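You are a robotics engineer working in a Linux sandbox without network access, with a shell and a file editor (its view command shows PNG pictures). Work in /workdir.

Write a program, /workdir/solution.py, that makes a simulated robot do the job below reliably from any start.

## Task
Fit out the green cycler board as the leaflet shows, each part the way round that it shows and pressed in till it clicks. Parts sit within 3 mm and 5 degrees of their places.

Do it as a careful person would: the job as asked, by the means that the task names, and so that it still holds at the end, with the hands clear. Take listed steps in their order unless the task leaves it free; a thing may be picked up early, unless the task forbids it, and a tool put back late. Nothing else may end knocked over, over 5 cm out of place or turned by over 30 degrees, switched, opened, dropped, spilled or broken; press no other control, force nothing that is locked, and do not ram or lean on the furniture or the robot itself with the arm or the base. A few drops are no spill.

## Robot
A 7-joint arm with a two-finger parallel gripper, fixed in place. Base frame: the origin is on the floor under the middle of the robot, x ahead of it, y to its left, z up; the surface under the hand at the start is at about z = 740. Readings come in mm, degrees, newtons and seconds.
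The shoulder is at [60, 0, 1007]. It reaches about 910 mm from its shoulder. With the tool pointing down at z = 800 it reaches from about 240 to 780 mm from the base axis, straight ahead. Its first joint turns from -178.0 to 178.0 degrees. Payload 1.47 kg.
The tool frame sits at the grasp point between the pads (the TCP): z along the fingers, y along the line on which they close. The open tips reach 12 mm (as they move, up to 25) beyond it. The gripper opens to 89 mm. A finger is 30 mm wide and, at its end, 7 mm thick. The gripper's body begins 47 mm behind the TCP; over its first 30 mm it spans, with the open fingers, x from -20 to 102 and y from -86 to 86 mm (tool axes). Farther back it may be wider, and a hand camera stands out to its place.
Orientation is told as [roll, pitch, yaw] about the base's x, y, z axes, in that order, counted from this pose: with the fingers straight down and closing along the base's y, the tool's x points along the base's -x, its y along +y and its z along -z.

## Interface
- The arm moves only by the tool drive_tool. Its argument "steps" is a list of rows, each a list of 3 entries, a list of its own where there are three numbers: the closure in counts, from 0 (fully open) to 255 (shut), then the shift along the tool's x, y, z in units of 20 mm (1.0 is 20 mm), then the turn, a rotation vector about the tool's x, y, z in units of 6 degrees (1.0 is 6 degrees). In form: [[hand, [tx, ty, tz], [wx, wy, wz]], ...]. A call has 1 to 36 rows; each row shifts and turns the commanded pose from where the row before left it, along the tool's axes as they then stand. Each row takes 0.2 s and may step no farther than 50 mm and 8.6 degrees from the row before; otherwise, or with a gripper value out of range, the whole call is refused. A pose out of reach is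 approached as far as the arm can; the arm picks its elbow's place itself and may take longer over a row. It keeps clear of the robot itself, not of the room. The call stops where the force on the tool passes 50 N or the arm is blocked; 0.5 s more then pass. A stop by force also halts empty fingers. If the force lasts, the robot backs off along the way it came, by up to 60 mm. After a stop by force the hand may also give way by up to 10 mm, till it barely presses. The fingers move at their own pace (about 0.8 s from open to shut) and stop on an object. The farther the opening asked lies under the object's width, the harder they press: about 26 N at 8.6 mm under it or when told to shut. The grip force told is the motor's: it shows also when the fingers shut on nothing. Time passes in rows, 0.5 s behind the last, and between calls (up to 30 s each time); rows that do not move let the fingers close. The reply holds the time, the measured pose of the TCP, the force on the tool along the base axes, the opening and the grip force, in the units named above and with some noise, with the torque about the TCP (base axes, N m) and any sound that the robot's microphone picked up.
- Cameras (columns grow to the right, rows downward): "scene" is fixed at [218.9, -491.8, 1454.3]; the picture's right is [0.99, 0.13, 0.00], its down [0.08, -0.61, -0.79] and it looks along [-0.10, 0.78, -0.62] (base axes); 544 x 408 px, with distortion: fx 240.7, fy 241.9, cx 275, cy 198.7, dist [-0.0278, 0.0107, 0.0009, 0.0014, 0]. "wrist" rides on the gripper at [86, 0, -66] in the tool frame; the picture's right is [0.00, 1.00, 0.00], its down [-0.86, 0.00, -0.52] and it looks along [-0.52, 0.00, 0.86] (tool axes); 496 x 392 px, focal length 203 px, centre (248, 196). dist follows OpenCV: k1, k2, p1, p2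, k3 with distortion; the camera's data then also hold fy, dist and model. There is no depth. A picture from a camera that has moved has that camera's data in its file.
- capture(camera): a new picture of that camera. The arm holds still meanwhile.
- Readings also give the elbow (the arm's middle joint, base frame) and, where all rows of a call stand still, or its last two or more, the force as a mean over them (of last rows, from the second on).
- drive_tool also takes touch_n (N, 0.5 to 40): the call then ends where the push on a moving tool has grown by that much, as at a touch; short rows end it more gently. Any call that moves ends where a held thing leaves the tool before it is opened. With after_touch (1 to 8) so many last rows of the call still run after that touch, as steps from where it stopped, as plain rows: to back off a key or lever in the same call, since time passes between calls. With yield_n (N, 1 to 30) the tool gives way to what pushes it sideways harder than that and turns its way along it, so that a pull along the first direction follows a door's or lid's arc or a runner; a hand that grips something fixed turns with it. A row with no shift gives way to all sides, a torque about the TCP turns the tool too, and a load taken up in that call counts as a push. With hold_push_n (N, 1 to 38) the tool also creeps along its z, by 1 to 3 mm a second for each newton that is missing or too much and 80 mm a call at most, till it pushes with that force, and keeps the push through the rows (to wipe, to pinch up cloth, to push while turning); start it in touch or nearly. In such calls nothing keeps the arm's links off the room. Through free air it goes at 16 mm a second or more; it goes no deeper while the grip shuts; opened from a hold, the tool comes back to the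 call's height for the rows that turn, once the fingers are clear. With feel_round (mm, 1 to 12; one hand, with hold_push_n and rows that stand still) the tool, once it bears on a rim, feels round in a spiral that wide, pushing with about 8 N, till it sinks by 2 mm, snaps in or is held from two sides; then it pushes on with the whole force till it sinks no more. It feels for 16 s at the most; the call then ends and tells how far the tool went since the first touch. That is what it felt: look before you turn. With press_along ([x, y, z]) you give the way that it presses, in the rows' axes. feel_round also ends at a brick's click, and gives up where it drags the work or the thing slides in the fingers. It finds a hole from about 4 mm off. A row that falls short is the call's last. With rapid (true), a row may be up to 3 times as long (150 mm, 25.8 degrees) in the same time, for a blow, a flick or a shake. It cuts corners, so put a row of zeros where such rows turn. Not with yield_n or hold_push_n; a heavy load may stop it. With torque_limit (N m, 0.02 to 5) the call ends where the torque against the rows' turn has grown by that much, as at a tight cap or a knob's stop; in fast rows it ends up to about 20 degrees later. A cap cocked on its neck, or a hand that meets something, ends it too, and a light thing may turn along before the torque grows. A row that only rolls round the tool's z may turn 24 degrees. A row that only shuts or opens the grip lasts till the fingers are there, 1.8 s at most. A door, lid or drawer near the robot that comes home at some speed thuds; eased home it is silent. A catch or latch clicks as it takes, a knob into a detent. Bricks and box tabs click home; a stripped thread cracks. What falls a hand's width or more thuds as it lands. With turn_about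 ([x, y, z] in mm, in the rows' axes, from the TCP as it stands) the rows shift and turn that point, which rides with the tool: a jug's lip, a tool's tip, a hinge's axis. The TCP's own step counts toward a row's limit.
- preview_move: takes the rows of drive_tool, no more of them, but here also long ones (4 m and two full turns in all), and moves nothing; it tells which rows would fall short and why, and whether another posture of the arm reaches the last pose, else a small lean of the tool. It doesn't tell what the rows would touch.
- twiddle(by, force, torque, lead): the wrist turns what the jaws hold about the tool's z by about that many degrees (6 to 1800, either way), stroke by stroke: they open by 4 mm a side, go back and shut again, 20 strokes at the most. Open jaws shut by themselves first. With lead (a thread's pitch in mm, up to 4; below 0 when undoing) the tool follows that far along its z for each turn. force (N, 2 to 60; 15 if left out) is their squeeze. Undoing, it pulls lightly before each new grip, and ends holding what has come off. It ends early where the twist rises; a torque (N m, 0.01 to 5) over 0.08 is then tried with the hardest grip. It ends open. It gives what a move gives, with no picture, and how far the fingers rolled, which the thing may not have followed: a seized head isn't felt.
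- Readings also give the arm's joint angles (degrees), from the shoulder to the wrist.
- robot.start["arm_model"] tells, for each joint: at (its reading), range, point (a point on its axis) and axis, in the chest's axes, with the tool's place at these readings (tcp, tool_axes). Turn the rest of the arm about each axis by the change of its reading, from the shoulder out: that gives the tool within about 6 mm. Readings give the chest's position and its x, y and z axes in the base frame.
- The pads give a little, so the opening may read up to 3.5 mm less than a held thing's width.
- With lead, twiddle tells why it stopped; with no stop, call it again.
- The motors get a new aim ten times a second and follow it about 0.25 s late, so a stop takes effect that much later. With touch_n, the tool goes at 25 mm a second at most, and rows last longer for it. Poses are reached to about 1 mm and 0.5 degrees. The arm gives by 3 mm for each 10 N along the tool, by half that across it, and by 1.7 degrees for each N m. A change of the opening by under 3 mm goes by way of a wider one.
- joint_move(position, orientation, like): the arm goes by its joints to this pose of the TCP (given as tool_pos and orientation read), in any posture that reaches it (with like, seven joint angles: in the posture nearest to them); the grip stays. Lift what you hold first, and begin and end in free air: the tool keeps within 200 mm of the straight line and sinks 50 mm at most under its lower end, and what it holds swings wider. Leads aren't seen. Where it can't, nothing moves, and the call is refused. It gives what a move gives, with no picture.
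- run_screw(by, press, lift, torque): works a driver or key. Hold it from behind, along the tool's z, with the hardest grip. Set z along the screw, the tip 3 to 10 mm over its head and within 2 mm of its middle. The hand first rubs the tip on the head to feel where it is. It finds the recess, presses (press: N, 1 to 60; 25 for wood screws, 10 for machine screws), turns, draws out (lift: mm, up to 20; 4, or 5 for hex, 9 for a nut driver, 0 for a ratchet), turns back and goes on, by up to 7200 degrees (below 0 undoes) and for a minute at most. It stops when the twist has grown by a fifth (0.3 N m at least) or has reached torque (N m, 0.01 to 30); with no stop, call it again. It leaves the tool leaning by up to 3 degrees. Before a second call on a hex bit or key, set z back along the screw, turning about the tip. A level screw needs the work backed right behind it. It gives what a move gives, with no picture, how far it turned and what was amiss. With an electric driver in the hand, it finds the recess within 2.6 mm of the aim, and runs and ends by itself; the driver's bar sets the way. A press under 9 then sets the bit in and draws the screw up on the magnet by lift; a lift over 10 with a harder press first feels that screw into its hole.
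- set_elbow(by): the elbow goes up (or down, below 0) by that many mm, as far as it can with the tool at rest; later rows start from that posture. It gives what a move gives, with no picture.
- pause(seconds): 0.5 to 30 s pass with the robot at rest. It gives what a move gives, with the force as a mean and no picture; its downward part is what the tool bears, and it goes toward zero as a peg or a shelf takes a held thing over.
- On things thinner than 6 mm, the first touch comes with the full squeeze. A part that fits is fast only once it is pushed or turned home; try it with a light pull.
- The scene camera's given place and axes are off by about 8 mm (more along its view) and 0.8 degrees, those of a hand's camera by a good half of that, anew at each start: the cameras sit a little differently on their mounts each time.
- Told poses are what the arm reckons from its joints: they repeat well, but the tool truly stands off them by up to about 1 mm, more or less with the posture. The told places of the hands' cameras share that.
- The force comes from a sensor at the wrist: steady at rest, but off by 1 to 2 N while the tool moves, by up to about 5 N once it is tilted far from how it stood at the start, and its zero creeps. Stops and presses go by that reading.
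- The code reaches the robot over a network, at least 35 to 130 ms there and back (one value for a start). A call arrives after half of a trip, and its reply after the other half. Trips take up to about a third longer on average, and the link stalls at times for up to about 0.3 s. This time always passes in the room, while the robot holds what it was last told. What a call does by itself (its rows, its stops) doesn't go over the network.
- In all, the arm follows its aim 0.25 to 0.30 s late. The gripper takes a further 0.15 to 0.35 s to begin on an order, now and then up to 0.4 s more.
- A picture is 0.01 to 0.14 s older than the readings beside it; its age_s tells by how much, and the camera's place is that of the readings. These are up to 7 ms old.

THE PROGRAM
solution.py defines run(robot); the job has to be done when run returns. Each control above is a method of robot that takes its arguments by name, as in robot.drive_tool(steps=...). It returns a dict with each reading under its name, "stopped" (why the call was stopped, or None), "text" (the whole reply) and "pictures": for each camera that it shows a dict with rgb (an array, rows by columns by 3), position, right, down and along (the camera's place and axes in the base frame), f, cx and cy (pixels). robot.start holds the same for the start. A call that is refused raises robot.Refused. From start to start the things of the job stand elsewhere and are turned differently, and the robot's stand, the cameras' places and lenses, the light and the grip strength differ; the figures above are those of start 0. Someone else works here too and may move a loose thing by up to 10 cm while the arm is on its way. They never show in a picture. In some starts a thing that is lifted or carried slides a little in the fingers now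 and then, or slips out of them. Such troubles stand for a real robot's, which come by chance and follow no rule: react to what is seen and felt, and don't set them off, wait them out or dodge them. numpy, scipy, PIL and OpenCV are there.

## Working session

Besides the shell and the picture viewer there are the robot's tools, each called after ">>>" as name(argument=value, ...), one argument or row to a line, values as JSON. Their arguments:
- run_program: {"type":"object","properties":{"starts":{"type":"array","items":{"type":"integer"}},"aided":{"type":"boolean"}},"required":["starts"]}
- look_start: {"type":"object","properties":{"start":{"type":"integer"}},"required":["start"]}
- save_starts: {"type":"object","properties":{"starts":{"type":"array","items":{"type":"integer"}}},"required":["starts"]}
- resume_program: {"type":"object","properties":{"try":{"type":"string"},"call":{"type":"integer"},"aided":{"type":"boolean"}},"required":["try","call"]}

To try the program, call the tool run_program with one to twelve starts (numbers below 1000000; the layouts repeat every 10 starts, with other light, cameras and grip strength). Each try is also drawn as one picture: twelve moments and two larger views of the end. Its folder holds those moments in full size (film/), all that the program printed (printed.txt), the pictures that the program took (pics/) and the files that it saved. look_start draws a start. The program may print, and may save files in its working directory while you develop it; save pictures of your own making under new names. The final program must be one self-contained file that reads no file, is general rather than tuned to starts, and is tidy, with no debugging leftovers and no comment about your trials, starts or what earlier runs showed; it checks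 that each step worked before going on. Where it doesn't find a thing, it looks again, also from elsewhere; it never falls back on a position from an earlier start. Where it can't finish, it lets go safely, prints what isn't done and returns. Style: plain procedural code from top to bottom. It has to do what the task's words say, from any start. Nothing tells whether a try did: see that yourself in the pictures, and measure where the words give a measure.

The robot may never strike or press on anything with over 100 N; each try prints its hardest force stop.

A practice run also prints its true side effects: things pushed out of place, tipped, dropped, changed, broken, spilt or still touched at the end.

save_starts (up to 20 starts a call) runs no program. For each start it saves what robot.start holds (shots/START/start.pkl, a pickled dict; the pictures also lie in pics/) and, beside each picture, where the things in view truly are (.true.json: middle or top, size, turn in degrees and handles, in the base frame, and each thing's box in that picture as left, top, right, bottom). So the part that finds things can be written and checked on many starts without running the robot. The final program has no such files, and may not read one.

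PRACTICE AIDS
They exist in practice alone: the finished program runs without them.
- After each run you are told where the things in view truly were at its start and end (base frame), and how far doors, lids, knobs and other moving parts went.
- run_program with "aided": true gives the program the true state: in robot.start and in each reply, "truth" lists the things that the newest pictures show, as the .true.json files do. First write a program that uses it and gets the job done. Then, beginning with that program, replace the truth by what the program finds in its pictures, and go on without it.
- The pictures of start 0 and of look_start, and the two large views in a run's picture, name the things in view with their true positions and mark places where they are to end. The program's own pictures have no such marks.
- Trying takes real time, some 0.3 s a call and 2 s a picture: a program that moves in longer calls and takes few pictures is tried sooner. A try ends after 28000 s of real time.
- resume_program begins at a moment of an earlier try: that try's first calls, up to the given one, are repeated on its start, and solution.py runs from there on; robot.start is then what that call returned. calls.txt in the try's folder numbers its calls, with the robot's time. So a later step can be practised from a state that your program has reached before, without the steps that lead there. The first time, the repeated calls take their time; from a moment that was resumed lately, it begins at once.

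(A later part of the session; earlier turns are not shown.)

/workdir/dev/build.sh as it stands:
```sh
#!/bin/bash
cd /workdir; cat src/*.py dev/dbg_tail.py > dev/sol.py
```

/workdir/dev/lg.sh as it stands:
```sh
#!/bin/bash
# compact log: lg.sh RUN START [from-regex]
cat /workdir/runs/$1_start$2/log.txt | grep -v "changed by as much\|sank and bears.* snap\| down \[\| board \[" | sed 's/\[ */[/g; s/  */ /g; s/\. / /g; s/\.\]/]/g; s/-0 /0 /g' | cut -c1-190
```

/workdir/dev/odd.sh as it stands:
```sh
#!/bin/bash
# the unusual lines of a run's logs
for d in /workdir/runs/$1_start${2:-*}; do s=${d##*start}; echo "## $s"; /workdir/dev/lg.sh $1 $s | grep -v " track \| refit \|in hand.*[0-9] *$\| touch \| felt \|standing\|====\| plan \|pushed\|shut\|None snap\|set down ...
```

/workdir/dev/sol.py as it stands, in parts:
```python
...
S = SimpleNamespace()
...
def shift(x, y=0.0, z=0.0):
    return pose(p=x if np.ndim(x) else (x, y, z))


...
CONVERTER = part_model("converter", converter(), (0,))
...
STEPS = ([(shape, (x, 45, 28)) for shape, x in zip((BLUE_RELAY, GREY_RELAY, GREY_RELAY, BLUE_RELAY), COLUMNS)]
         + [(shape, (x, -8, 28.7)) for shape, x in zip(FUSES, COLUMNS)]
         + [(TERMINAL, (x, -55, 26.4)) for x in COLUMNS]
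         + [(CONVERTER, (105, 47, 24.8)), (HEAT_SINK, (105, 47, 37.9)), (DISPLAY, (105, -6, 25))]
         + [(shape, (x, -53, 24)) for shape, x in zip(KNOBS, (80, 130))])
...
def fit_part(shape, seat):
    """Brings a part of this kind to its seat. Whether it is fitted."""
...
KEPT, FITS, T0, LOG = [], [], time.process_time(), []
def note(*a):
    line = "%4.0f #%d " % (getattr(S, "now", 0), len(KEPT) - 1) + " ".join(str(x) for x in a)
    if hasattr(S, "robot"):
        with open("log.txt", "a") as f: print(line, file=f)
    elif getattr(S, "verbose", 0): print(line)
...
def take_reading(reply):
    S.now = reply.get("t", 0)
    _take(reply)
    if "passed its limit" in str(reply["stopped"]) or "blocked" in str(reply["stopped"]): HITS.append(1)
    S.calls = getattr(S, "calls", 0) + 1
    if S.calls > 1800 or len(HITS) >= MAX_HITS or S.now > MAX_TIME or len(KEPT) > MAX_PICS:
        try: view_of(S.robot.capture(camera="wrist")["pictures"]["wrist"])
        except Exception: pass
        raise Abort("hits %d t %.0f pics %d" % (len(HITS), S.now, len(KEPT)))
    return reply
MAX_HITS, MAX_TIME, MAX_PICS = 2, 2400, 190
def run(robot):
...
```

```bash
cd /workdir; dev/lg.sh 036 67 | grep -v "None snap" | cut -c1-150 | sed -n '1,175p'
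```

```text
 127 #20 stock 16 35 [-1.6 -0.9 -1.4 0.1 0.2 -0.1]
 127 #20 ==== step 0 blue relay
 127 #20 plan blue relay 0.6 seat [-391 -73 10] t1 y-169 tilt 1.0 0.0 [37 37] carry 0.3 press 0.6
 161 #21 track [0 0.2 -0.2 0.4] c0.96 e0.48
 161 #21 refit blue relay 5 [-391 -73 10] t1 y-168 c0.88 e0.56 lead 0.31
 180 #22 in hand [-0.2 -0.4 -0.1] c0.85 e0.57 [-3.3 0 4 ] c0.81 e0.34 [0 -0.5 -0.4] c0.87 e0.64 0.7 1 
 188 #22 touch [-0.1 0.6 5.2 0.3 -0.3 -0.2] [1.3 1.1 -2.5] 0
 190 #22 felt [-0.1 0.8 -0.1 0.3 0.1 -0.1] [0.3 0.6 0 ] 1
 196 #23 standing [-0.1 0 0.2 0 ] c1.06 e0.63
 196 #23 ==== step 1 grey relay
 196 #23 plan grey relay 0.8 seat [-331 -162 11] t3 y3 tilt 3.0 0.0 [37 37] carry 0.5 press 0.8
 203 #24 track [0 0.2 -0.1 0.9] c1.23 e0.66
 203 #24 refit grey relay 5 [-331 -160 10] t1 y3 c1.09 e0.59 lead 0.24
 222 #25 in hand [0 0 0] c0.59 e0.55 [-2.9 -0.2 4 ] c0.60 e0.38 [0.7 0 -1.2] c0.61 e0.56 0.9 0 
 230 #25 touch [-0.2 -1.1 6 0 0 -0.1] [0.2 0.2 -2.1] 0
 234 #25 felt [0.1 -1.2 0.4 1 0.2 -0.2] [-0.4 -0.2 -0.7] 1
 239 #26 standing [0 -0.4 0.6 0.1] c0.58 e0.68
 239 #26 ==== step 2 grey relay
 341 #43 plan grey relay 12.0 rest [-260 267 11] t2 y-172 tilt 31.0 30.0 [46 37] carry 2.6 press 37.1
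 357 #44 track [0.1 0 0 0.3] c1.32 e0.64
 357 #44 refit grey relay 4 [-260 267 11] t2 y-172 c1.12 e0.68 lead 0.35
 367 #44 shut 0.0 26.7 [-0.2 -0.2 0.3]
 376 #44 way 158 106 [-1 0 1 0 -1 0 1]
 379 #45 refit grey relay 1 [-242 273 26] t157 y53 c0.76 e0.38 lead 0.03
 386 #46 refit grey relay 2 [-246 272 10] t1 y142 c1.17 e0.68 lead 0.47
 386 #46 plan grey relay 10.2 rest [-246 272 10] t1 y142 tilt 30.0 30.0 [37 37] carry 1.5 press 11.8
 397 #46 way 45 161 [-1 0 1 0 0 0 -0]
 400 #47 track [0 -0.2 0.6 0.3] c0.99 e0.69
 416 #48 in hand [0 0.1 -0.1] c-0.02 e0.34 [-4.1 0 4.1] c-0.04 e0.55 [-6.3 0.2 4.5] c0.15 e0.40 0.1 0 
 425 #49 track [-0.2 -0.1 0.1 0.3] c0.25 e0.74
 425 #49 plan grey relay 0.6 seat [-275 28 27] t1 y30 tilt 1.0 0.0 [37 37] carry 0.3 press 0.6
 431 #50 track [-0.1 0.2 -0.1 0.1] c0.62 e0.67
 450 #51 in hand [0 0.1 0.1] c0.53 e0.52 [-3 0.2 4 ] c0.51 e0.42 [0.5 0.1 0.7] c0.50 e0.56 0.9 0 
 458 #51 touch [-0.3 0.4 5 -0.2 -0.1 -0.2] [1.6 0.8 -2.4] 0
 461 #51 felt [-0.4 0.2 -0.6 -0.1 -0.2 0.2] [0.4 0 -0.1] 1
 466 #52 standing [0.1 0 0 0 ] c0.58 e0.76
 466 #52 ==== step 3 blue relay
 472 #53 refit blue relay 5 [-184 38 11] t52 y90 c0.75 e0.50 lead 0.16
 481 #54 refit blue relay 5 [-183 38 11] t52 y90 c0.76 e0.55 lead 0.19
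 481 #54 plan blue relay 4.7 seat [-183 38 11] t52 y90 tilt 22.0 30.0 [37 37] carry 0.7 press 1.8
 493 #55 track [0 -0.1 -0.2 0.4] c0.17 e0.60
 493 #55 refit blue relay 5 [-184 38 11] t53 y89 c0.80 e0.60 lead 0.19
 510 #56 in hand [-0.3 0 -0.1] c1.18 e0.29 [-4.2 0 3.9] c1.13 e0.50 [-3 0 3.2] c1.11 e0.69 0.5 1 
 518 #56 touch [-0.1 0.1 5.3 0.1 0 -0.3] [0.6 0.2 -2 ] 0
 522 #56 felt [0.2 0.8 -0.4 -1.2 0.1 -0.4] [0.2 0 -0.5] 1
 527 #57 standing [0.1 0.1 3 0 ] c1.10 e0.61
 542 #57 pressed on [0.1 0.1 0.1 0 -0.5 -0.2] [-10.4 -6.2 23.3] 4 3
 548 #58 standing [0 0.1 0.2 0 ] c0.88 e0.72
 548 #58 ==== step 4 red fuse
 554 #59 refit red fuse 5 [-382 -163 4] t91 y-178 c0.67 e0.54 lead 0.31
 563 #60 refit red fuse 5 [-382 -163 5] t91 y2 c0.76 e0.57 lead 0.43
 563 #60 plan red fuse 8.6 seat [-382 -163 5] t91 y2 tilt 61.0 30.0 [39 39] carry 2.0 press 5.4
 568 #60 refused 1 [80 -10 10 145 3 45 38] [103 -12 13 162 -92 52 145]
 570 #60 refused 1 [89 -12 14 154 -44 48 91] [103 -12 13 162 -92 52 145]
 572 #60 refused 1 [92 -12 17 158 -67 49 118] [103 -12 13 162 -92 52 145]
 572 #60 refused 2 [92 -12 17 158 -67 49 118] [98 -12 15 160 -79 50 131]
 573 #60 refused 1 [92 -13 19 160 -74 49 126] [103 -12 13 162 -92 52 145]
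 574 #60 way 45 45 [-11 0 6 -3 17 -3 -19]
 575 #60 plan red fuse 11.1 seat [-382 -163 5] t91 y2 tilt 61.0 30.0 [39 39] carry 2.0 press 5.4
 575 #60 refused 1 [92 -13 19 160 -74 49 126] [103 -5 13 161 -96 54 153]
 575 #60 refused 2 [92 -13 19 160 -74 49 126] [98 -9 16 160 -85 51 139]
 577 #60 refused 1 [92 -13 19 160 -74 49 126] [103 -5 13 161 -96 54 153]
 577 #60 refused 2 [92 -13 19 160 -74 49 126] [98 -9 16 160 -85 51 139]
 578 #60 refused 1 [92 -13 19 160 -74 49 126] [103 -5 13 161 -96 54 153]
 579 #60 way 0 0 [-11 -8 6 -2 22 -5 -27]
 580 #60 plan red fuse 11.4 rest [-382 -163 5] t91 y2 tilt 1.0 0.0 [39 39] carry 0.8 press 1.8
 590 #61 track [-0.1 0.2 -0.1 0.2] c0.84 e0.63
 590 #61 refit red fuse 5 [-382 -163 5] t87 y-179 c0.85 e0.59 lead 0.40
 605 #62 in hand [0.1 0 0.2] c0.66 e0.52 [-3.9 -0.1 4 ] c0.66 e0.47 [-8.2 -0.1 8 ] c0.67 e0.64 0.2 0 
 614 #63 track [0.1 0 -0.1 0.2] c0.84 e0.62
 614 #63 plan red fuse 7.8 seat [-266 33 21] t90 y-60 tilt 60.0 30.0 [39 39] carry 2.0 press 5.4
 624 #64 track [-0.5 -0.2 -0.1 0.2] c0.76 e0.81
 638 #64 refused 1 [52 6 8 135 -98 30 44] [15 -17 17 156 -132 -15 -57]
 647 #65 in hand [0 0.2 0.1] c1.43 e0.61 [-3.5 0.2 4 ] c1.44 e0.54 [-2.3 0.2 2.2] c1.46 e0.76 0.6 0 
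 655 #65 touch [-0.1 0.2 5.3 0 0 -0.1] [0.8 0.7 -2 ] 0
 658 #65 felt [-0.1 -0.3 0.3 0.9 0 -0.2] [-0.7 0.5 0.4] 1
 663 #66 standing [0.1 0 0 180 ] c0.46 e0.73
 663 #66 ==== step 5 yellow fuse
 663 #66 plan yellow fuse 11.8 rest [-116 -151 4] t89 y-169 tilt 9.0 10.0 [39 39] carry 1.1 press 2.7
 675 #67 track [-0.2 0.1 -0.2 0.2] c0.68 e0.66
 675 #67 refit yellow fuse 5 [-116 -151 4] t89 y12 c0.82 e0.58 lead 0.21
 694 #68 in hand [-0.1 0.1 -0.1] c0.73 e0.29 [-4.3 0 3.9] c0.78 e0.64 [-5.4 0 5 ] c0.79 e0.66 0.5 0 
 703 #69 track [0 0.1 -0.2 0.2] c0.76 e0.60
 703 #69 plan yellow fuse 7.9 seat [-267 34 21] t90 y-60 tilt 60.0 30.0 [39 39] carry 2.0 press 5.4
 713 #70 track [-0.6 0.2 -0.1 0.2] c0.75 e0.72
 725 #70 > the held thing left the tool thud [1.9 -0.1 -0.1] 0.0
 725 #70 way 45 20 [29 18 14 -21 69 65 127]
 730 #70 lost yellow fuse [-214 126 125] t73 y-8
 749 #73 plan yellow fuse 8.8 seat [-258 62 22] t92 y170 tilt 62.0 30.0 [39 39] carry 2.0 press 5.4
 758 #74 track [-0.9 -0.3 -0.1 0.3] c0.78 e0.68
 758 #74 refit yellow fuse 4 [-258 62 21] t91 y170 c0.74 e0.62 lead 0.10
 784 #75 in hand [0 0.3 0 ] c1.04 e0.54 [-3.4 0.4 3.9] c1.49 e0.51 [-0.6 0.4 0.9] c1.42 e0.70 0.8 0 
 792 #75 touch [0.6 -0.2 15.6 -0.1 -0.1 0 ] [0 0.4 -0.3] 0
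 805 #75 felt [0.5 -1.4 13.7 0 0.4 0 ] [0.2 0.3 -0.4] 0
 813 #75 touch [0.1 -0.7 9.7 -0.1 0.2 0 ] [0.2 0.2 0.1] 0
 835 #75 felt [4.8 -5.4 6 -0.3 0.3 0 ] [0.4 0.4 -0.4] 0
 836 #75 pushed [4.8 -6.6 3.9 -0.3 0.3 0 ] [0.2 0.2 -0.6] 0
 843 #75 caught [False, False]
 858 #76 in hand [0.1 0.5 0.1] c0.60 e0.54 [-3.6 0.4 4 ] c0.64 e0.58 [-3.9 0.5 5.5] c0.61 e0.73 0.6 0 
 866 #77 track [0.2 -0.4 0 0.4] c0.97 e0.81
 877 #78 refit yellow fuse 2 [-267 33 22] t89 y-60 c0.86 e0.60 lead 0.07
 886 #79 refit yellow fuse 3 [-266 34 21] t90 y120 c0.88 e0.66 lead 0.17
 886 #79 plan yellow fuse 10.4 seat [-266 34 21] t90 y120 tilt 60.0 30.0 [39 39] carry 2.0 press 5.4
 894 #80 track [-0.4 0.2 -0.1 0.1] c0.75 e0.81
 919 #81 in hand [0 0.2 0 ] c1.44 e0.60 [-3.5 0.2 4 ] c1.46 e0.53 [-1.6 0.3 1.6] c1.44 e0.73 0.6 0 
 925 #81 touch [-0.2 0.7 5.7 -0.1 0.2 0 ] [0.5 0.8 -2 ] 0
 928 #81 felt [-0.6 0.6 0.1 0.6 -0.3 -0.1] [0.2 0.3 0.3] 1
 933 #82 standing [-0.2 0 0.1 0 ] c0.96 e0.77
 933 #82 ==== step 6 blue fuse
 933 #82 plan blue fuse 13.7 rest [-116 -98 7] t93 y-101 tilt 8.0 0.0 [42 42] carry 2.6 press inf
 944 #83 track [-0.1 0.2 -0.1 0.4] c0.82 e0.69
 944 #83 refit blue fuse 5 [-116 -98 7] t93 y79 c0.85 e0.62 lead 0.36
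 956 #83 shut 21.7 31.9 [0.2 -0.3 2.9]
 966 #84 refit blue fuse 1 [-125 -97 6] t91 y-101 c0.90 e0.73 lead 0.36
 975 #85 refit blue fuse 2 [-124 -97 7] t91 y79 c0.85 e0.68 lead 0.20
 975 #85 plan blue fuse 14.0 rest [-124 -97 7] t91 y79 tilt 8.0 0.0 [42 42] carry 2.6 press inf
 982 #86 track [0.1 0.5 0.4 0.5] c0.84 e0.66
 990 #86 shut 21.7 31.9 [-0.1 -0.3 3.5]
1006 #87 refit blue fuse 1 [-133 -95 6] t92 y78 c0.87 e0.71 lead 0.44
1014 #88 refit blue fuse 2 [-132 -96 7] t92 y-103 c0.84 e0.64 lead 0.20
1014 #88 plan blue fuse 14.9 rest [-132 -96 7] t92 y-103 tilt 12.0 20.0 [42 42] carry 4.0 press inf
1021 #89 track [-0.4 0.3 0 0.9] c0.85 e0.63
1039 #89 > the held thing left the tool None [0.3 0.2 0 ] 0.0
1039 #89 way 0 0 [-15 -5 5 2 14 17 74]
1044 #89 lost blue fuse [-191 -42 78] t85 y-6
1059 #92 plan blue fuse 14.1 rest [-181 -53 5] t89 y-176 tilt 8.0 10.0 [42 42] carry 2.6 press inf
1066 #93 track [0.1 -0.3 -0.1 0.4] c0.86 e0.70
1066 #93 refit blue fuse 4 [-181 -53 5] t90 y-176 c0.89 e0.67 lead 0.32
1087 #94 in hand [-0.2 -0.3 -0.1] c0.17 e0.39 [-4.4 0 4 ] c0.22 e0.60 [-4.1 -0.1 3.6] c0.22 e0.72 0.3 0 
1095 #95 track [0.1 -0.3 0 0.6] c0.82 e0.60
1095 #95 plan blue fuse 7.9 seat [-266 33 21] t90 y-61 tilt 60.0 30.0 [39 39] carry 2.0 press 5.4
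1106 #96 track [-0.3 0 -0.2 0.2] c0.64 e0.79
1125 #97 in hand [-0.2 0 -0.1] c1.53 e0.45 [-3.9 0.1 4 ] c1.52 e0.57 [-6.8 0 8 ] c1.44 e0.67 0.3 0 
1132 #97 touch [-0.3 0.6 6 -0.3 -0.2 0.1] [0.4 0.9 -0.6] 0
1135 #97 felt [0 0.3 -0.2 0.7 -0.2 0.1] [0.2 0.6 0.5] 1
1140 #98 standing [0.1 0 0.2 -180 ] c0.76 e0.83
1140 #98 ==== step 7 green fuse
1140 #98 plan green fuse 13.1 rest [-292 -166 5] t92 y96 tilt 2.0 0.0 [42 42] carry 2.1 press inf
1149 #99 track [-0.2 -0.1 0.1 0.2] c0.76 e0.64
1149 #99 refit green fuse 5 [-292 -167 5] t92 y-83 c0.84 e0.58 lead 0.59
1166 #100 in hand [0 0.8 0 ] c0.37 e0.51 [-4.2 0.7 3.9] c0.45 e0.65 [-7.7 0.6 7.7] c0.40 e0.70 0.4 0 
1174 #101 track [0.4 0.4 0 0.5] c0.65 e0.62
1174 #101 plan green fuse 8.1 seat [-270 38 21] t90 y-30 tilt 60.0 30.0 [39 39] carry 2.0 press 5.4
1182 #102 track [-0.6 0 -0.1 0.4] c0.58 e0.79
1202 #103 in hand [-0.1 -0.4 -0.1] c1.50 e0.49 [-3.8 -0.4 4 ] c1.52 e0.65 [-5.2 -0.4 5.4] c1.53 e0.81 0.6 0 
1208 #103 touch [0.2 0.2 6.2 0.2 0.2 0.2] [0.4 0.6 -0.2] 0
1212 #103 felt [-0.1 -0.8 -0.5 2.1 -0.1 0.2] [1.2 0.9 -0.2] 1
1217 #104 standing [0.1 0 0 -180 ] c0.81 e0.77
1217 #104 ==== step 8 terminal block
1217 #104 plan terminal block 0.8 seat [292 132 8] t2 y-91 tilt 2.0 0.0 [27 27] carry 0.4 press 0.8
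1226 #105 track [0 0.1 0.1 0.4] c0.96 e0.63
1226 #105 refit terminal block 5 [292 132 8] t3 y-90 c0.94 e0.58 lead 0.50
1247 #106 in hand [0 -0.3 0 ] c0.65 e0.41 [-3.9 -0.3 4 ] c0.64 e0.59 [-5.1 -0.2 4.8] c0.65 e0.60 0.4 0 
1255 #106 touch [-0.5 0.5 0 0 0.4 -0.1] [1 1.1 -2.6] 1
1260 #107 standing [0 -0.1 0.1 0 ] c0.74 e0.62
1260 #107 ==== step 9 terminal block
1260 #107 plan terminal block 0.8 seat [179 -174 8] t2 y74 tilt 2.0 0.0 [27 27] carry 0.4 press 0.8
1264 #107 way 0 0 [17 0 -18 0 -1 0 0]
1266 #108 track [-0.3 0.2 0 0.3] c0.79 e0.61
1266 #108 refit terminal block 5 [178 -173 8] t1 y74 c0.79 e0.58 lead 0.52
1286 #109 in hand [0 -0.1 0 ] c0.97 e0.35 [-4.2 -0.1 4 ] c1.06 e0.48 [-3.8 0 3.4] c0.99 e0.53 0.2 0 
1294 #109 touch [0 0.2 -0.6 0.2 -0.1 -0.2] [1.1 1.2 -2.7] 1
1299 #110 standing [0 -0.1 -0.1 -0.1] c0.72 e0.49
1299 #110 ==== step 10 terminal block
1299 #110 plan terminal block 2.3 seat [177 7 12] t39 y174 tilt 39.0 0.0 [27 27] carry 0.6 press 1.2
1309 #111 track [-0.1 -0.1 0.1 0.6] c1.01 e0.51
1309 #111 refit terminal block 5 [177 7 12] t40 y177 c0.88 e0.54 lead 0.28
1329 #112 in hand [0 0.2 0 ] c0.10 e0.34 [-4.5 0.2 4 ] c0.13 e0.51 [-1 0.2 -0.1] c0.25 e0.37 0.1 0 
1337 #112 touch [0.4 0.5 0.2 -0.1 0 0 ] [2.2 1.7 -2 ] 1
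1343 #113 standing [0 0 0.2 0 ] c0.76 e0.58
1343 #113 ==== step 11 terminal block
1349 #114 refit terminal block 5 [-11 -124 11] t91 y75 c0.73 e0.50 lead 0.14
1358 #115 refit terminal block 5 [-11 -124 11] t91 y46 c0.72 e0.52 lead 0.14
1358 #115 plan terminal block 7.3 rest [-11 -124 11] t91 y46 tilt 31.0 60.0 [27 27] carry 0.6 press 2.0
1367 #116 track [0.2 0 0.1 0.2] c0.86 e0.66
```

```bash
cd /workdir; dev/lg.sh 036 67 | grep -v "None snap\| track " | cut -c1-150 | awk '$1>1430' ; echo; dev/lg.sh 036 64 | grep -v "None snap" | awk '$1>225 && $1<300' | cut -c1-150
```

```text
1432 #120 touch [-0.8 -0.5 2 -0.2 -0.2 0 ] [-0.8 0.1 -1 ] 1
1438 #121 standing [0 0.1 0.5 -0.1] c0.80 e0.46
1438 #121 ==== step 12 converter
1446 #122 refit converter 5 [110 -132 7] t0 y24 c0.77 e0.64 lead 0.08
1456 #123 refit converter 5 [111 -132 7] t1 y24 c0.87 e0.67 lead 0.11
1456 #123 plan converter 1.1 seat [111 -132 7] t1 y24 tilt 1.0 0.0 [46 46] carry 0.6 press 1.1
1467 #124 refit converter 5 [110 -132 7] t0 y24 c0.91 e0.65 lead 0.12
1482 #125 in hand [-0.3 -0.2 -0.3] c0.95 e0.58 [-3.1 0 4 ] c0.92 e0.43 [-8.6 0.1 9.7] c0.90 e0.50 0.6 0 
1489 #125 touch [0.1 -0.2 7 0 0 0 ] [0 0.9 -0.7] 0
1498 #125 felt [0.4 -0.9 0.4 1.6 -0.5 0.3] [0.6 0.9 -0.7] 1
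1503 #126 standing [0.2 -0.2 1 0.1] c0.94 e0.75
1503 #126 ==== step 13 heat sink
1509 #127 refit heat sink 5 [372 -72 9] t32 y87 c0.96 e0.44 lead 0.20
1518 #128 refit heat sink 5 [372 -72 9] t31 y86 c1.07 e0.42 lead 0.21
1530 #129 refit heat sink 5 [371 -73 9] t32 y87 c1.04 e0.41 lead 0.09
1539 #130 refit heat sink 5 [374 -71 17] t176 y-91 c0.82 e0.36 lead 0.01
1539 #130 plan heat sink 12.6 rest [374 -71 17] t176 y-91 tilt 47.0 40.0 [66 66] carry 1.9 press 7.6
1551 #131 refit heat sink 5 [373 -72 18] t176 y-91 c0.80 e0.35 lead 0.01
1573 #132 in hand [0.1 0.1 0.2] c-0.22 e0.29 [-4.3 0 3.9] c-0.14 e0.33 [-9.7 -0.2 2.3] c0.07 e0.38 0.0 0 
1590 #134 lost heat sink [331 -36 34] t90 y-120
1609 #138 refit heat sink 4 [380 -54 24] t151 y-91 c0.78 e0.59 lead 0.10
1618 #139 refit heat sink 5 [380 -54 23] t150 y89 c0.79 e0.57 lead 0.10
1630 #140 refit heat sink 5 [379 -55 23] t150 y-91 c0.80 e0.58 lead 0.09
1640 #141 refit heat sink 5 [380 -55 23] t150 y90 c0.79 e0.58 lead 0.11
1640 #141 plan heat sink 9.9 rest [380 -55 23] t150 y90 tilt 30.0 30.0 [66 66] carry 0.8 press 1.6
1648 #142 refit heat sink 5 [379 -55 23] t151 y-91 c0.80 e0.62 lead 0.09
1668 #143 in hand [0 0 -0.1] c-0.29 e0.47 [-3.6 0 3.9] c-0.32 e0.18 [-6.7 0 2.2] c0.03 e0.45 0.3 1 
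1676 #144 plan heat sink 6.1 rest [221 -28 34] t91 y-120 tilt 51.0 40.0 [66 66] carry 0.7 press 1.6
1710 #146 in hand [0.1 -0.3 0 ] c0.67 e0.50 [-3.1 0 4.1] c0.68 e0.66 [-5.1 0.2 7.9] c0.58 e0.38 0.8 0 
1724 #148 refit heat sink 1 [228 -33 22] t6 y30 c1.17 e0.51 lead 0.05
1732 #149 refit heat sink 2 [227 -32 36] t179 y30 c0.75 e0.59 lead 0.04
1743 #150 refit heat sink 3 [228 -31 24] t2 y-150 c1.10 e0.46 lead 0.29
1751 #151 refit heat sink 4 [228 -32 25] t3 y30 c0.86 e0.48 lead 0.36
1751 #151 plan heat sink 0.9 seat [228 -32 25] t3 y30 tilt 3.0 0.0 [44 44] carry 0.5 press 0.9
1779 #153 in hand [-0.1 0.1 0.1] c1.47 e0.56 [5.1 -0.1 4.1] c1.76 e0.38 [-5.6 0.3 3.9] c1.61 e0.53 6.5 1 
1787 #153 touch [0.5 0.1 0.4 0 -0.5 0 ] [-0.2 0 0.4] 1
1792 #154 standing [0.1 0.1 1.1 180 ] c2.01 e0.55
1792 #154 ==== step 14 display
1792 #154 plan display 2.3 seat [304 181 7] t1 y20 tilt 21.0 20.0 [66 66] carry 0.6 press 1.1
1804 #155 refit display 5 [304 181 7] t0 y20 c1.01 e0.58 lead 0.18
1823 #156 in hand [-0.1 0.1 -0.2] c-1.25 e0.41 [-1.5 0 4 ] c0.62 e0.26 [-8 0.2 6.4] c2.13 e0.22 1.9 31 far
1832 #157 in hand [-0.2 0 -0.1] c1.13 e0.06 [-4.5 0 4 ] c1.17 e0.11 [-1.7 -0.1 0.6] c1.20 e0.14 0.2 0 
1846 #159 refit display 1 [226 -26 14] t10 y144 c1.19 e0.33 lead 0.01
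1853 #160 refit display 2 [235 -21 24] t33 y148 c1.26 e0.55 lead 0.26
1853 #160 plan display 1.8 seat [235 -21 24] t33 y148 tilt 33.0 0.0 [66 66] carry 0.7 press 1.3
1885 #162 in hand [-0.1 0.2 0 ] c1.39 e0.50 [-4.7 -0.2 3.9] c1.56 e0.57 [-5.3 -0.4 4.3] c1.55 e0.50 0.5 1 
1892 #162 touch [0.2 -1.6 6 0.1 -0.2 0 ] [-0.9 -0.4 0 ] 0
1895 #162 felt [0.2 -1.6 -0.9 0.4 0 0.1] [-0.4 -0.4 0.2] 1
1900 #163 standing [-0.1 0 1 0 ] c1.05 e0.49
1900 #163 ==== step 15 red knob
1907 #164 refit red knob 5 [224 -126 17] t4 y80 c0.90 e0.57 lead 0.11
1916 #165 refit red knob 5 [225 -126 17] t3 y16 c0.92 e0.60 lead 0.10
1928 #166 refit red knob 5 [224 -126 16] t4 y-61 c0.91 e0.60 lead 0.09
1937 #167 refit red knob 5 [224 -126 17] t4 y-147 c0.95 e0.63 lead 0.10
1937 #167 plan red knob 1.5 seat [224 -126 17] t4 y-147 tilt 4.0 0.0 [30 30] carry 0.7 press 1.5
1966 #169 in hand [0 0.1 0 ] c-0.16 e0.29 [-3.4 0.4 4 ] c-0.11 e0.40 [0.7 0 -0.7] c-0.12 e0.38 0.6 0 
1973 #169 touch [0.1 0.6 10.6 0.2 -0.2 0.2] [0.1 0.3 0.4] 0
1978 #169 felt [0.4 -1.2 -0.4 0.7 -1 -0.3] [0.5 1.7 0.2] 1
1983 #170 standing [-0.1 0.1 0.3 -180 ] c-0.00 e0.58
1983 #170 ==== step 16 white knob
1983 #170 plan white knob 1.5 seat [347 82 17] t2 y173 tilt 2.0 0.0 [30 30] carry 0.7 press 1.5
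2006 #171 > the held thing left the tool None [0.2 0.3 -0.2] 0.0
2006 #171 way 0 0 [-5 23 0 -36 -1 12 74]
2010 #171 lost white knob [247 40 90] t1 y12
2033 #175 refit white knob 4 [279 84 27] t89 y23 c0.86 e0.67 lead 0.03
2042 #176 refit white knob 5 [279 84 27] t90 y23 c0.87 e0.68 lead 0.03
2048 #177 refit white knob 5 [279 84 27] t90 y24 c0.87 e0.71 lead 0.04
2057 #178 refit white knob 5 [279 84 27] t90 y24 c0.92 e0.75 lead 0.06
2057 #178 plan white knob 16.9 rest [279 84 27] t90 y24 tilt 60.0 30.0 [30 30] carry 1.7 press 4.2
2086 #180 in hand [-0.1 -0.1 0 ] c-0.17 e0.52 [-4.1 -0.1 4 ] c-0.16 e0.71 [-5 -0.1 4.4] c-0.16 e0.90 0.3 0 
2094 #181 plan white knob 10.5 rest [228 -32 34] t180 y-150 tilt 30.0 60.0 [29.8 30 ] carry 1.7 press 4.2
2126 #183 in hand [-0.1 0 -0.1] c0.53 e0.36 [-3.8 0.1 4 ] c0.63 e0.39 [-4.1 0 5.5] c0.83 e0.35 0.0 0 
2134 #184 plan white knob 5.6 seat [316 -26 27] t89 y-120 tilt 49.0 40.0 [29.8 30 ] carry 1.3 press 3.1
2145 #184 way 120 120 [-1 -1 2 1 -2 -1 0]
2169 #186 in hand [0.1 0 0 ] c-0.01 e0.23 [-3.7 0 4 ] c-0.04 e0.18 [3.2 0 -1.3] c-0.03 e0.36 0.2 0 
2177 #186 touch [-0.1 -0.2 0.1 0.3 0.2 -0.2] [-1.2 0.5 1.7] 1
2183 #187 standing [0.1 0 0 0 ] c0.65 e0.47
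2196 #190 checked 17 17
2197 #191 ABORT hits 0 t 2197 pics 192
2197 #191 end; cpu 215 fitted 17

 230 #26 track [0 0 -0.1 0.4] c0.15 e0.74
 230 #26 plan grey relay 0.7 seat [-83 -120 10] t1 y86 tilt 1.0 0.0 [37 37] carry 0.3 press 0.6
 237 #27 lost grey relay [-83 -120 10] t1 y86
 255 #30 plan grey relay 3.3 seat [-396 67 10] t1 y-142 tilt 1.0 0.0 [37 37] carry 0.6 press 1.2
 264 #31 track [-0.1 0 0.3 0.9] c1.18 e0.83
 264 #31 refit grey relay 5 [-396 67 10] t1 y-142 c0.94 e0.62 lead 0.19
 284 #32 refit grey relay 1 [-396 68 10] t2 y-143 c1.23 e0.78 lead 0.33
 292 #33 refit grey relay 2 [-395 67 10] t1 y-142 c1.05 e0.65 lead 0.13
 292 #33 plan grey relay 3.3 seat [-395 67 10] t1 y-142 tilt 20.0 20.0 [37 37] carry 0.6 press 1.4
 298 #34 track [0.2 -0.1 -0.1 0.5] c0.89 e0.63
```

```bash
cd /workdir
sed -i 's/MAX_HITS, MAX_TIME, MAX_PICS = 2, 2400, 190/MAX_HITS, MAX_TIME, MAX_PICS = 5, 3400, 280/; s/S.calls > 1800/S.calls > 2400/' dev/dbg_tail.py
cat > dev/exp_conv.py <<'E'

_photo = photograph
def photograph():
    v = _photo(); t = KEPT[-1].get("truth") or []
    if len(KEPT) > 21:
        note("   truth", [(e["name"][:6], e["centre"], e.get("yaw"), e.get("tilt")) for e in t if "conv" in e["name"] or "module holder" in e["name"]])
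    return v
def fit_out():
    global MAX_TIME
    MAX_TIME = 1000
    note("result", fit_part(CONVERTER, S.board @ shift(STEPS[12][1])))
E
dev/build.sh; cat dev/sol.py dev/exp_conv.py > solution.py
```

```text
(no output)
```

>>> run_program(
  starts=[1,11,21,31],
  aided=true,
)

```text
start 1: the program ran to its end; ended at 873 s after 520 calls; force stops 3, the hardest at 50 N; side effects: cycler knob white on the floor; picture: runs/037_start1/film.png
truly, at the start (base frame, mm): blue relay middle [334.0, 633.0, 758.0], turned 33.0 degrees; red fuse middle [397.0, 209.0, 744.0], turned -90.0 degrees; terminal block middle [775.0, 19.0, 753.0], turned -172.0 degrees; grey relay middle [145.0, 472.0, 758.0], turned -175.0 degrees; yellow fuse middle [377.0, 254.0, 748.0], turned -26.0 degrees; terminal block middle [369.0, 157.0, 753.0], turned -145.0 degrees; grey relay middle [325.0, 197.0, 758.0], turned 172.0 degrees; blue fuse middle [377.0, 395.0, 748.0], turned -168.0 degrees; terminal block middle [431.0, 139.0, 753.0], turned -72.0 degrees; blue relay middle [279.0, 271.0, 758.0], turned 164.0 degrees; green fuse middle [384.0, 544.0, 744.0], turned -112.0 degrees; terminal block middle [493.0, 94.0, 753.0], turned -147.0 degrees; converter module middle [781.0, 95.0, 760.0], turned -131.0 degrees; display module middle [508.0, 16.0, 750.0], turned -59.0 degrees; red knob middle [698.0, -6.0, 765.0], turned -10.0 degrees; white knob middle [665.0, -25.0, 765.0], turned -27.0 degrees
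truly, at the end (base frame, mm): blue relay middle [334.0, 633.0, 758.0], turned 33.0 degrees; red fuse middle [397.0, 209.0, 744.0], turned -90.0 degrees; terminal block middle [778.0, 15.0, 753.0], turned -158.0 degrees; grey relay middle [145.0, 472.0, 758.0], turned -175.0 degrees; yellow fuse middle [377.0, 254.0, 748.0], turned -26.0 degrees; terminal block middle [369.0, 157.0, 753.0], turned -145.0 degrees; grey relay middle [325.0, 197.0, 758.0], turned 172.0 degrees; blue fuse middle [377.0, 395.0, 748.0], turned -168.0 degrees; terminal block middle [431.0, 139.0, 753.0], turned -72.0 degrees; blue relay middle [279.0, 271.0, 758.0], turned 164.0 degrees; green fuse middle [384.0, 544.0, 744.0], turned -112.0 degrees; terminal block middle [493.0, 94.0, 753.0], turned -147.0 degrees; converter module middle [620.0, 230.0, 787.0], turned -62.0 degrees; display module middle [508.0, 16.0, 750.0], turned -59.0 degrees; red knob middle [600.0, -65.0, 750.0], turned -75.0 degrees; heat sink middle [809.0, 202.0, 751.0], turned 104.0 degrees
Not done: the blue relay at x = -125, y = 45 mm on the board.
Not done: the grey relay at x = -75, y = 45 mm on the board.
Not done: the grey relay at x = -25, y = 45 mm on the board.
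Not done: the blue relay at x = 25, y = 45 mm on the board.
Not done: the red fuse at x = -125, y = -8 mm on the board.
Not done: the yellow fuse at x = -75, y = -8 mm on the board.
Not done: the blue fuse at x = -25, y = -8 mm on the board.
Not done: the green fuse at x = 25, y = -8 mm on the board.
Not done: the terminal block at x = -125, y = -55 mm on the board.
Not done: the terminal block at x = -75, y = -55 mm on the board.
Not done: the terminal block at x = -25, y = -55 mm on the board.
Not done: the terminal block at x = 25, y = -55 mm on the board.
Not done: the converter at x = 105, y = 47 mm on the board.
Not done: the heat sink at x = 105, y = 47 mm on the board.
Not done: the display at x = 105, y = -6 mm on the board.
Not done: the red knob at x = 80, y = -53 mm on the board.
Not done: the white knob at x = 130, y = -53 mm on the board.

start 11: the program ran to its end; ended at 691 s after 426 calls; force stops 0; side effects: none; picture: runs/037_start11/film.png
truly, at the start (base frame, mm): blue relay middle [334.0, 633.0, 758.0], turned 33.0 degrees; red fuse middle [397.0, 209.0, 744.0], turned -90.0 degrees; terminal block middle [775.0, 19.0, 753.0], turned -172.0 degrees; grey relay middle [145.0, 472.0, 758.0], turned -175.0 degrees; yellow fuse middle [377.0, 254.0, 748.0], turned -26.0 degrees; terminal block middle [369.0, 157.0, 753.0], turned -145.0 degrees; grey relay middle [325.0, 197.0, 758.0], turned 172.0 degrees; blue fuse middle [377.0, 395.0, 748.0], turned -168.0 degrees; terminal block middle [431.0, 139.0, 753.0], turned -72.0 degrees; blue relay middle [279.0, 271.0, 758.0], turned 164.0 degrees; green fuse middle [384.0, 544.0, 744.0], turned -112.0 degrees; terminal block middle [493.0, 94.0, 753.0], turned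 -147.0 degrees; converter module middle [781.0, 95.0, 760.0], turned -131.0 degrees; display module middle [508.0, 16.0, 750.0], turned -59.0 degrees; red knob middle [698.0, -6.0, 765.0], turned -10.0 degrees; white knob middle [665.0, -25.0, 765.0], turned -27.0 degrees
truly, at the end (base frame, mm): blue relay middle [334.0, 633.0, 758.0], turned 33.0 degrees; red fuse middle [397.0, 209.0, 744.0], turned -90.0 degrees; terminal block middle [780.0, 14.0, 753.0], turned -157.0 degrees; grey relay middle [145.0, 472.0, 758.0], turned -175.0 degrees; yellow fuse middle [377.0, 254.0, 748.0], turned -26.0 degrees; terminal block middle [369.0, 157.0, 753.0], turned -145.0 degrees; grey relay middle [325.0, 197.0, 758.0], turned 172.0 degrees; blue fuse middle [377.0, 395.0, 748.0], turned -168.0 degrees; terminal block middle [431.0, 139.0, 753.0], turned -72.0 degrees; blue relay middle [279.0, 271.0, 758.0], turned 164.0 degrees; green fuse middle [384.0, 544.0, 744.0], turned -112.0 degrees; terminal block middle [493.0, 94.0, 753.0], turned -147.0 degrees; converter module middle [785.0, 107.0, 760.0], turned -134.0 degrees; display module middle [508.0, 16.0, 750.0], turned -59.0 degrees; red knob middle [637.0, -4.0, 765.0], turned 26.0 degrees; white knob middle [629.0, -23.0, 765.0], turned 22.0 degrees
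Not done: the blue relay at x = -125, y = 45 mm on the board.
Not done: the grey relay at x = -75, y = 45 mm on the board.
Not done: the grey relay at x = -25, y = 45 mm on the board.
Not done: the blue relay at x = 25, y = 45 mm on the board.
Not done: the red fuse at x = -125, y = -8 mm on the board.
Not done: the yellow fuse at x = -75, y = -8 mm on the board.
Not done: the blue fuse at x = -25, y = -8 mm on the board.
Not done: the green fuse at x = 25, y = -8 mm on the board.
Not done: the terminal block at x = -125, y = -55 mm on the board.
Not done: the terminal block at x = -75, y = -55 mm on the board.
Not done: the terminal block at x = -25, y = -55 mm on the board.
Not done: the terminal block at x = 25, y = -55 mm on the board.
Not done: the converter at x = 105, y = 47 mm on the board.
Not done: the heat sink at x = 105, y = 47 mm on the board.
Not done: the display at x = 105, y = -6 mm on the board.
Not done: the red knob at x = 80, y = -53 mm on the board.
Not done: the white knob at x = 130, y = -53 mm on the board.

start 21: the program ran to its end; ended at 1000 s after 596 calls; force stops 0; side effects: none; picture: runs/037_start21/film.png
truly, at the start (base frame, mm): blue relay middle [334.0, 633.0, 758.0], turned 33.0 degrees; red fuse middle [397.0, 209.0, 744.0], turned -90.0 degrees; terminal block middle [775.0, 19.0, 753.0], turned -172.0 degrees; grey relay middle [145.0, 472.0, 758.0], turned -175.0 degrees; yellow fuse middle [377.0, 254.0, 748.0], turned -26.0 degrees; terminal block middle [369.0, 157.0, 753.0], turned -145.0 degrees; grey relay middle [325.0, 197.0, 758.0], turned 172.0 degrees; blue fuse middle [377.0, 395.0, 748.0], turned -168.0 degrees; terminal block middle [431.0, 139.0, 753.0], turned -72.0 degrees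; blue relay middle [279.0, 271.0, 758.0], turned 164.0 degrees; green fuse middle [384.0, 544.0, 744.0], turned -112.0 degrees; terminal block middle [493.0, 94.0, 753.0], turned -147.0 degrees; converter module middle [781.0, 95.0, 760.0], turned -131.0 degrees; display module middle [508.0, 16.0, 750.0], turned -59.0 degrees; red knob middle [698.0, -6.0, 765.0], turned -10.0 degrees; white knob middle [665.0, -25.0, 765.0], turned -27.0 degrees
truly, at the end (base frame, mm): red fuse middle [397.0, 209.0, 744.0], turned -90.0 degrees; terminal block middle [776.0, 16.0, 753.0], turned -155.0 degrees; grey relay middle [145.0, 472.0, 758.0], turned -175.0 degrees; yellow fuse middle [377.0, 254.0, 748.0], turned -26.0 degrees; terminal block middle [369.0, 157.0, 753.0], turned -145.0 degrees; grey relay middle [325.0, 197.0, 758.0], turned 172.0 degrees; blue fuse middle [377.0, 395.0, 748.0], turned -168.0 degrees; terminal block middle [431.0, 139.0, 753.0], turned -72.0 degrees; blue relay middle [279.0, 271.0, 758.0], turned 164.0 degrees; terminal block middle [493.0, 94.0, 753.0], turned -147.0 degrees; converter module middle [783.0, 147.0, 761.0], turned -134.0 degrees; display module middle [508.0, 16.0, 750.0], turned -59.0 degrees; red knob middle [607.0, -12.0, 750.0], turned -51.0 degrees; white knob middle [593.0, 6.0, 750.0], turned -50.0 degrees; heat sink middle [877.0, 250.0, 751.0], turned -97.0 degrees; module holder middle [685.0, 105.0, 752.0], turned -49.0 degrees
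ABORT hits 0 t 1000 pics 91

start 31: the program ran to its end; ended at 714 s after 443 calls; force stops 0; side effects: none; picture: runs/037_start31/film.png
truly, at the start (base frame, mm): blue relay middle [334.0, 633.0, 758.0], turned 33.0 degrees; red fuse middle [397.0, 209.0, 744.0], turned -90.0 degrees; terminal block middle [775.0, 19.0, 753.0], turned -172.0 degrees; grey relay middle [145.0, 472.0, 758.0], turned -175.0 degrees; yellow fuse middle [377.0, 254.0, 748.0], turned -26.0 degrees; terminal block middle [369.0, 157.0, 753.0], turned -145.0 degrees; grey relay middle [325.0, 197.0, 758.0], turned 172.0 degrees; blue fuse middle [377.0, 395.0, 748.0], turned -168.0 degrees; terminal block middle [431.0, 139.0, 753.0], turned -72.0 degrees; blue relay middle [279.0, 271.0, 758.0], turned 164.0 degrees; green fuse middle [384.0, 544.0, 744.0], turned -112.0 degrees; terminal block middle [493.0, 94.0, 753.0], turned -147.0 degrees; converter module middle [781.0, 95.0, 760.0], turned -131.0 degrees; display module middle [508.0, 16.0, 750.0], turned -59.0 degrees; red knob middle [698.0, -6.0, 765.0], turned -10.0 degrees; white knob middle [665.0, -25.0, 765.0], turned -27.0 degrees
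truly, at the end (base frame, mm): blue relay middle [334.0, 633.0, 758.0], turned 33.0 degrees; red fuse middle [397.0, 209.0, 744.0], turned -90.0 degrees; terminal block middle [783.0, 7.0, 753.0], turned -143.0 degrees; grey relay middle [145.0, 472.0, 758.0], turned -175.0 degrees; yellow fuse middle [377.0, 254.0, 748.0], turned -26.0 degrees; terminal block middle [369.0, 157.0, 753.0], turned -145.0 degrees; grey relay middle [325.0, 197.0, 758.0], turned 172.0 degrees; blue fuse middle [377.0, 395.0, 748.0], turned -168.0 degrees; terminal block middle [431.0, 139.0, 753.0], turned -72.0 degrees; blue relay middle [279.0, 271.0, 758.0], turned 164.0 degrees; terminal block middle [493.0, 94.0, 753.0], turned -147.0 degrees; converter module middle [805.0, 88.0, 760.0], turned -139.0 degrees; display module middle [508.0, 16.0, 750.0], turned -59.0 degrees; red knob middle [662.0, -19.0, 765.0], turned -55.0 degrees; white knob middle [653.0, -1.0, 765.0], turned -43.0 degrees; heat sink middle [809.0, 202.0, 751.0], turned 104.0 degrees
Not done: the blue relay at x = -125, y = 45 mm on the board.
Not done: the grey relay at x = -75, y = 45 mm on the board.
Not done: the grey relay at x = -25, y = 45 mm on the board.
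Not done: the blue relay at x = 25, y = 45 mm on the board.
Not done: the red fuse at x = -125, y = -8 mm on the board.
Not done: the yellow fuse at x = -75, y = -8 mm on the board.
Not done: the blue fuse at x = -25, y = -8 mm on the board.
Not done: the green fuse at x = 25, y = -8 mm on the board.
Not done: the terminal block at x = -125, y = -55 mm on the board.
Not done: the terminal block at x = -75, y = -55 mm on the board.
Not done: the terminal block at x = -25, y = -55 mm on the board.
Not done: the terminal block at x = 25, y = -55 mm on the board.
Not done: the converter at x = 105, y = 47 mm on the board.
Not done: the heat sink at x = 105, y = 47 mm on the board.
Not done: the display at x = 105, y = -6 mm on the board.
Not done: the red knob at x = 80, y = -53 mm on the board.
Not done: the white knob at x = 130, y = -53 mm on the board.
```

```bash
cd /workdir; for s in 1 11; do echo "## $s"; dev/lg.sh 037 $s | grep -v "refit\| track \| way \|refused" | sed "s/'//g; s/\.0\b//g; s/converter//" | awk '/truth/{t=$0; sub(/^ *[0-9]+ #[0-9]+/,"",t); if(t==last)next; last=t} {print}' | cut -c1-150 | head -75; done
```

```text
## 1
 121 #20 stock 17 30 [-0.7 3.8 -0.4 0.1 -0.1 0.5]
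 121 #20 plan  1.7 seat [328 80 17] t1 y-85 tilt 11 10 [46 46] carry 0.8 press 1.6
 160 #21 truth [(conver, [781, 95, 760], -131, 0)]
 173 #21 lifted [0 0 0] 36 [1.4 0.1 -3.9]
 184 #21 hang [0.1 -0.6 -0.4] 0
 194 #22 truth [(conver, [782, 95, 760], -132, 0)]
 212 #24 plan  1.7 seat [329 81 17] t0 y-87 tilt 10 10 [46 46] carry 0.8 press 1.6
 232 #25 lifted [0 0 0] 36 [1.1 -1.2 -4.3]
 242 #25 hang [0.1 -1 0 ] 0
 253 #26 truth [(conver, [783, 94, 760], -133, 0)]
 272 #28 plan  1.9 seat [330 81 17] t0 y-88 tilt 10 10 [68 68] carry 0.8 press 1.7
 288 #29 lifted [0 0 0] 58 [0.8 -1.3 -3.9]
 298 #29 hang [0.1 -0.7 -0.2] 0
 307 #30 truth [(conver, [785, 88, 760], -135, 0)]
 325 #32 plan  1.9 seat [336 79 17] t0 y-90 tilt 10 10 [68 68] carry 0.8 press 1.7
 346 #33 > stopped in row 9: the held thing left the tool None [0.4 -0.3 0.2] 27.5
 358 #34 truth [(conver, [778, 93, 762], -136, 0)]
 386 #37 plan  3.7 seat [327 77 18] t0 y-91 tilt 30 30 [46 46] carry 1.1 press 2.6
 403 #38 lifted [0 0 0] 36 [1.1 -1.7 -2.2]
 406 #38 > the held thing left the tool thud [0.5 -0.8 -0.1] 0
 411 #38 lost  [106 47 117] t0 y0
 414 #39 truth [(conver, [593, 244, 792], -54, 10)]
 426 #41 plan  1.2 seat [89 52 49] t10 y-9 tilt 10 0 [46 46] carry 0.6 press 1.1
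 441 #42 lifted [0 0 0] 36 [1.4 -0.4 -1.5]
 445 #42 > stopped in row 3: F passed its limit at 50 N (the readings are from af None [1.5 -0.8 2.5] 0
 450 #42 lost  [106 48 67] t0 y0
 452 #43 truth [(conver, [614, 242, 788], -49, 9)]
 464 #45 plan  1.2 seat [105 66 45] t9 y-4 tilt 9 0 [46 46] carry 0.6 press 1.1
 485 #46 > stopped in row 3: F passed its limit at 50 N (the readings are from af None [0.9 0.1 2.7] 0
 490 #46 lost  [105 50 57] t0 y-1
 493 #47 truth [(conver, [607, 235, 789], -50, 9)]
 506 #49 plan  1.2 seat [105 55 46] t9 y-5 tilt 9 0 [46 46] carry 0.6 press 1.1
 521 #50 lifted [0 0 0] 36 [0.6 -0.8 -2.2]
 531 #50 hang [0.5 -0.6 0.2] 0
 542 #51 truth [(conver, [603, 237, 790], -49, 9)]
 548 #52 plan  1.2 seat [101 54 46] t9 y-4 tilt 9 0 [46 46] carry 0.6 press 1.1
 565 #53 lifted [0 0 0] 36 [0.9 -0.6 -3.6]
 576 #53 hang [0.9 -0.6 -0.1] 0
 583 #54 truth [(conver, [599, 238, 791], -48, 9)]
 589 #55 plan  1.5 seat [98 52 47] t9 y-3 tilt 9 0 [68 68] carry 0.8 press 1.4
 604 #56 > stopped in row 9: the held thing left the tool None [0.8 -0.6 0.2] 47.2
 613 #57 truth [(conver, [605, 239, 790], -50, 9)]
 619 #58 plan  2 seat [101 57 47] t9 y-5 tilt 9 0 [68 68] carry 0.7 press 1.3
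 640 #59 > stopped in row 9: the held thing left the tool None [0.2 -0.9 0.1] 14.5
 649 #60 truth [(conver, [609, 239, 789], -52, 9)]
 655 #61 plan  2.8 seat [104 60 46] t9 y-6 tilt 14 20 [46 46] carry 1.1 press 2.3
 674 #62 lifted [0 0 0] 36 [1.4 -1.6 -3.1]
 684 #62 hang [0.4 -0.4 0 ] 0
 695 #63 truth [(conver, [605, 239, 790], -52, 9)]
 710 #65 plan  2.8 seat [101 58 46] t9 y-7 tilt 14 20 [46 46] carry 1.1 press 2.3
 736 #66 > stopped in row 1: the held thing left the tool None [-0.4 -0.4 -0.2] 0
 742 #66 lost  [105 48 58] t0 y-0
 750 #67 truth [(conver, [593, 239, 792], -47, 9)]
 762 #69 plan  2.9 seat [93 48 48] t9 y-2 tilt 17 20 [68 68] carry 1.2 press 2.4
 784 #70 lifted [0 0 0] 58 [2.5 -1.4 -2.2]
 785 #70 > stopped in row 3: F passed its limit at 50 N (the readings are from af None [0.9 1.2 1.6] 39.2
 790 #70 lost  [100 52 57] t1 y-0
 799 #71 truth [(conver, [610, 230, 789], -55, 9)]
 812 #73 plan  2.9 seat [111 54 45] t9 y-10 tilt 16 20 [68 68] carry 1.2 press 2.4
 828 #74 > stopped in row 1: the held thing left the tool None [1 -0.6 0.6] 0
 833 #74 lost  [115 54 62] t8 y-10
 838 #75 truth [(conver, [615, 229, 788], -59, 9)]
 850 #77 plan  2.9 seat [115 57 44] t9 y-14 tilt 15 20 [68 68] carry 1.2 press 2.4
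 867 #78 > stopped in row 9: the held thing left the tool None [0.5 -0.7 -0.1] 23.2
 872 #78 result False
 873 #78 end; cpu 83 fitted 0
## 11
 124 #20 stock 17 29 [-4.1 2.2 -1.1 -0.4 -0.2 0.1]
 124 #20 plan  1.3 seat [329 78 17] t2 y-86 tilt 2 0 [68 68] carry 0.7 press 1.3
 159 #21 truth [(conver, [781, 95, 760], -131, 0)]
 174 #21 > stopped in row 9: the held thing left the tool None [0.2 0.1 -0.1] 22
 182 #22 truth [(conver, [774, 96, 760], -131, 0)]
 209 #25 plan  1.7 seat [322 74 17] t1 y-86 tilt 10 10 [46 46] carry 0.8 press 1.6
 225 #26 > stopped in row 9: the held thing left the tool None [-0.1 0.3 -1.2] 0
 234 #27 truth [(conver, [776, 100, 760], -131, 0)]
 261 #30 plan  1.7 seat [321 79 17] t1 y-86 tilt 10 10 [46 46] carry 0.8 press 1.6
 281 #31 lifted [0 0 0] 34.4 [0.6 -0.2 -4.4]
 292 #31 hang [0.1 0.4 -0.8] 0
 301 #32 truth [(conver, [780, 107, 760], -131, 0)]
 319 #34 plan  1.9 seat [319 86 17] t0 y-86 tilt 10 10 [68 68] carry 0.8 press 1.7
 342 #35 > stopped in row 9: the held thing left the tool None [0.9 0.2 -0.3] 12.3
 353 #36 truth [(conver, [781, 101, 761], -132, 1)]
 361 #37 truth [(conver, [780, 102, 762], -132, 0)]
 381 #39 plan  2.9 seat [323 83 19] t1 y-87 tilt 20 20 [68 68] carry 1.2 press 2.4
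 399 #40 > stopped in row 9: the held thing left the tool None [0.4 -0.5 -1.1] 5.1
 407 #41 truth [(conver, [783, 98, 762], -133, 1)]
 415 #42 truth [(conver, [780, 98, 762], -133, 1)]
 415 #42 plan  3.7 seat [327 81 17] t0 y-87 tilt 30 30 [46 46] carry 1.1 press 2.6
 421 #43 truth [(conver, [780, 99, 761], -133, 1)]
 433 #43 lifted [0 0 0] 35.9 [0.4 0.6 -6.1]
 444 #43 hang [-0.4 0.3 -2.5] 0
 453 #44 truth [(conver, [782, 100, 762], -134, 1)]
 480 #47 plan  3.7 seat [326 83 19] t1 y-89 tilt 30 30 [46 46] carry 1.1 press 2.6
 480 #47 unfold [7 75 3 22 -3 83 -44]
 502 #48 lifted [0 0 0] 35.9 [1.8 0 -5.9]
 512 #48 hang [-0.3 0.4 -2.5] 0
 522 #49 truth [(conver, [783, 101, 763], -135, 0)]
 550 #52 plan  4.2 seat [325 84 20] t0 y-90 tilt 10 10 [46 46] carry 0.8 press 1.6
 550 #52 unfold [7 76 0 20 0 84 -45]
 570 #53 lifted [0 0 0] 35.9 [0 -0.1 -3.9]
 581 #53 hang [0.3 0.4 -0.8] 0
 592 #54 truth [(conver, [782, 106, 761], -133, 1)]
 610 #56 plan  4.2 seat [321 86 18] t1 y-88 tilt 10 10 [46 46] carry 0.8 press 1.6
 630 #57 > stopped in row 9: the held thing left the tool None [0.1 0.2 -0.9] 0
 640 #58 truth [(conver, [785, 110, 760], -133, 0)]
 666 #61 plan  4.4 seat [320 92 17] t0 y-88 tilt 10 10 [68 68] carry 0.8 press 1.7
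 685 #62 > stopped in row 9: the held thing left the tool None [1 -0.4 -0.6] 20.7
 690 #62 result False
 691 #62 end; cpu 68 fitted 0
```

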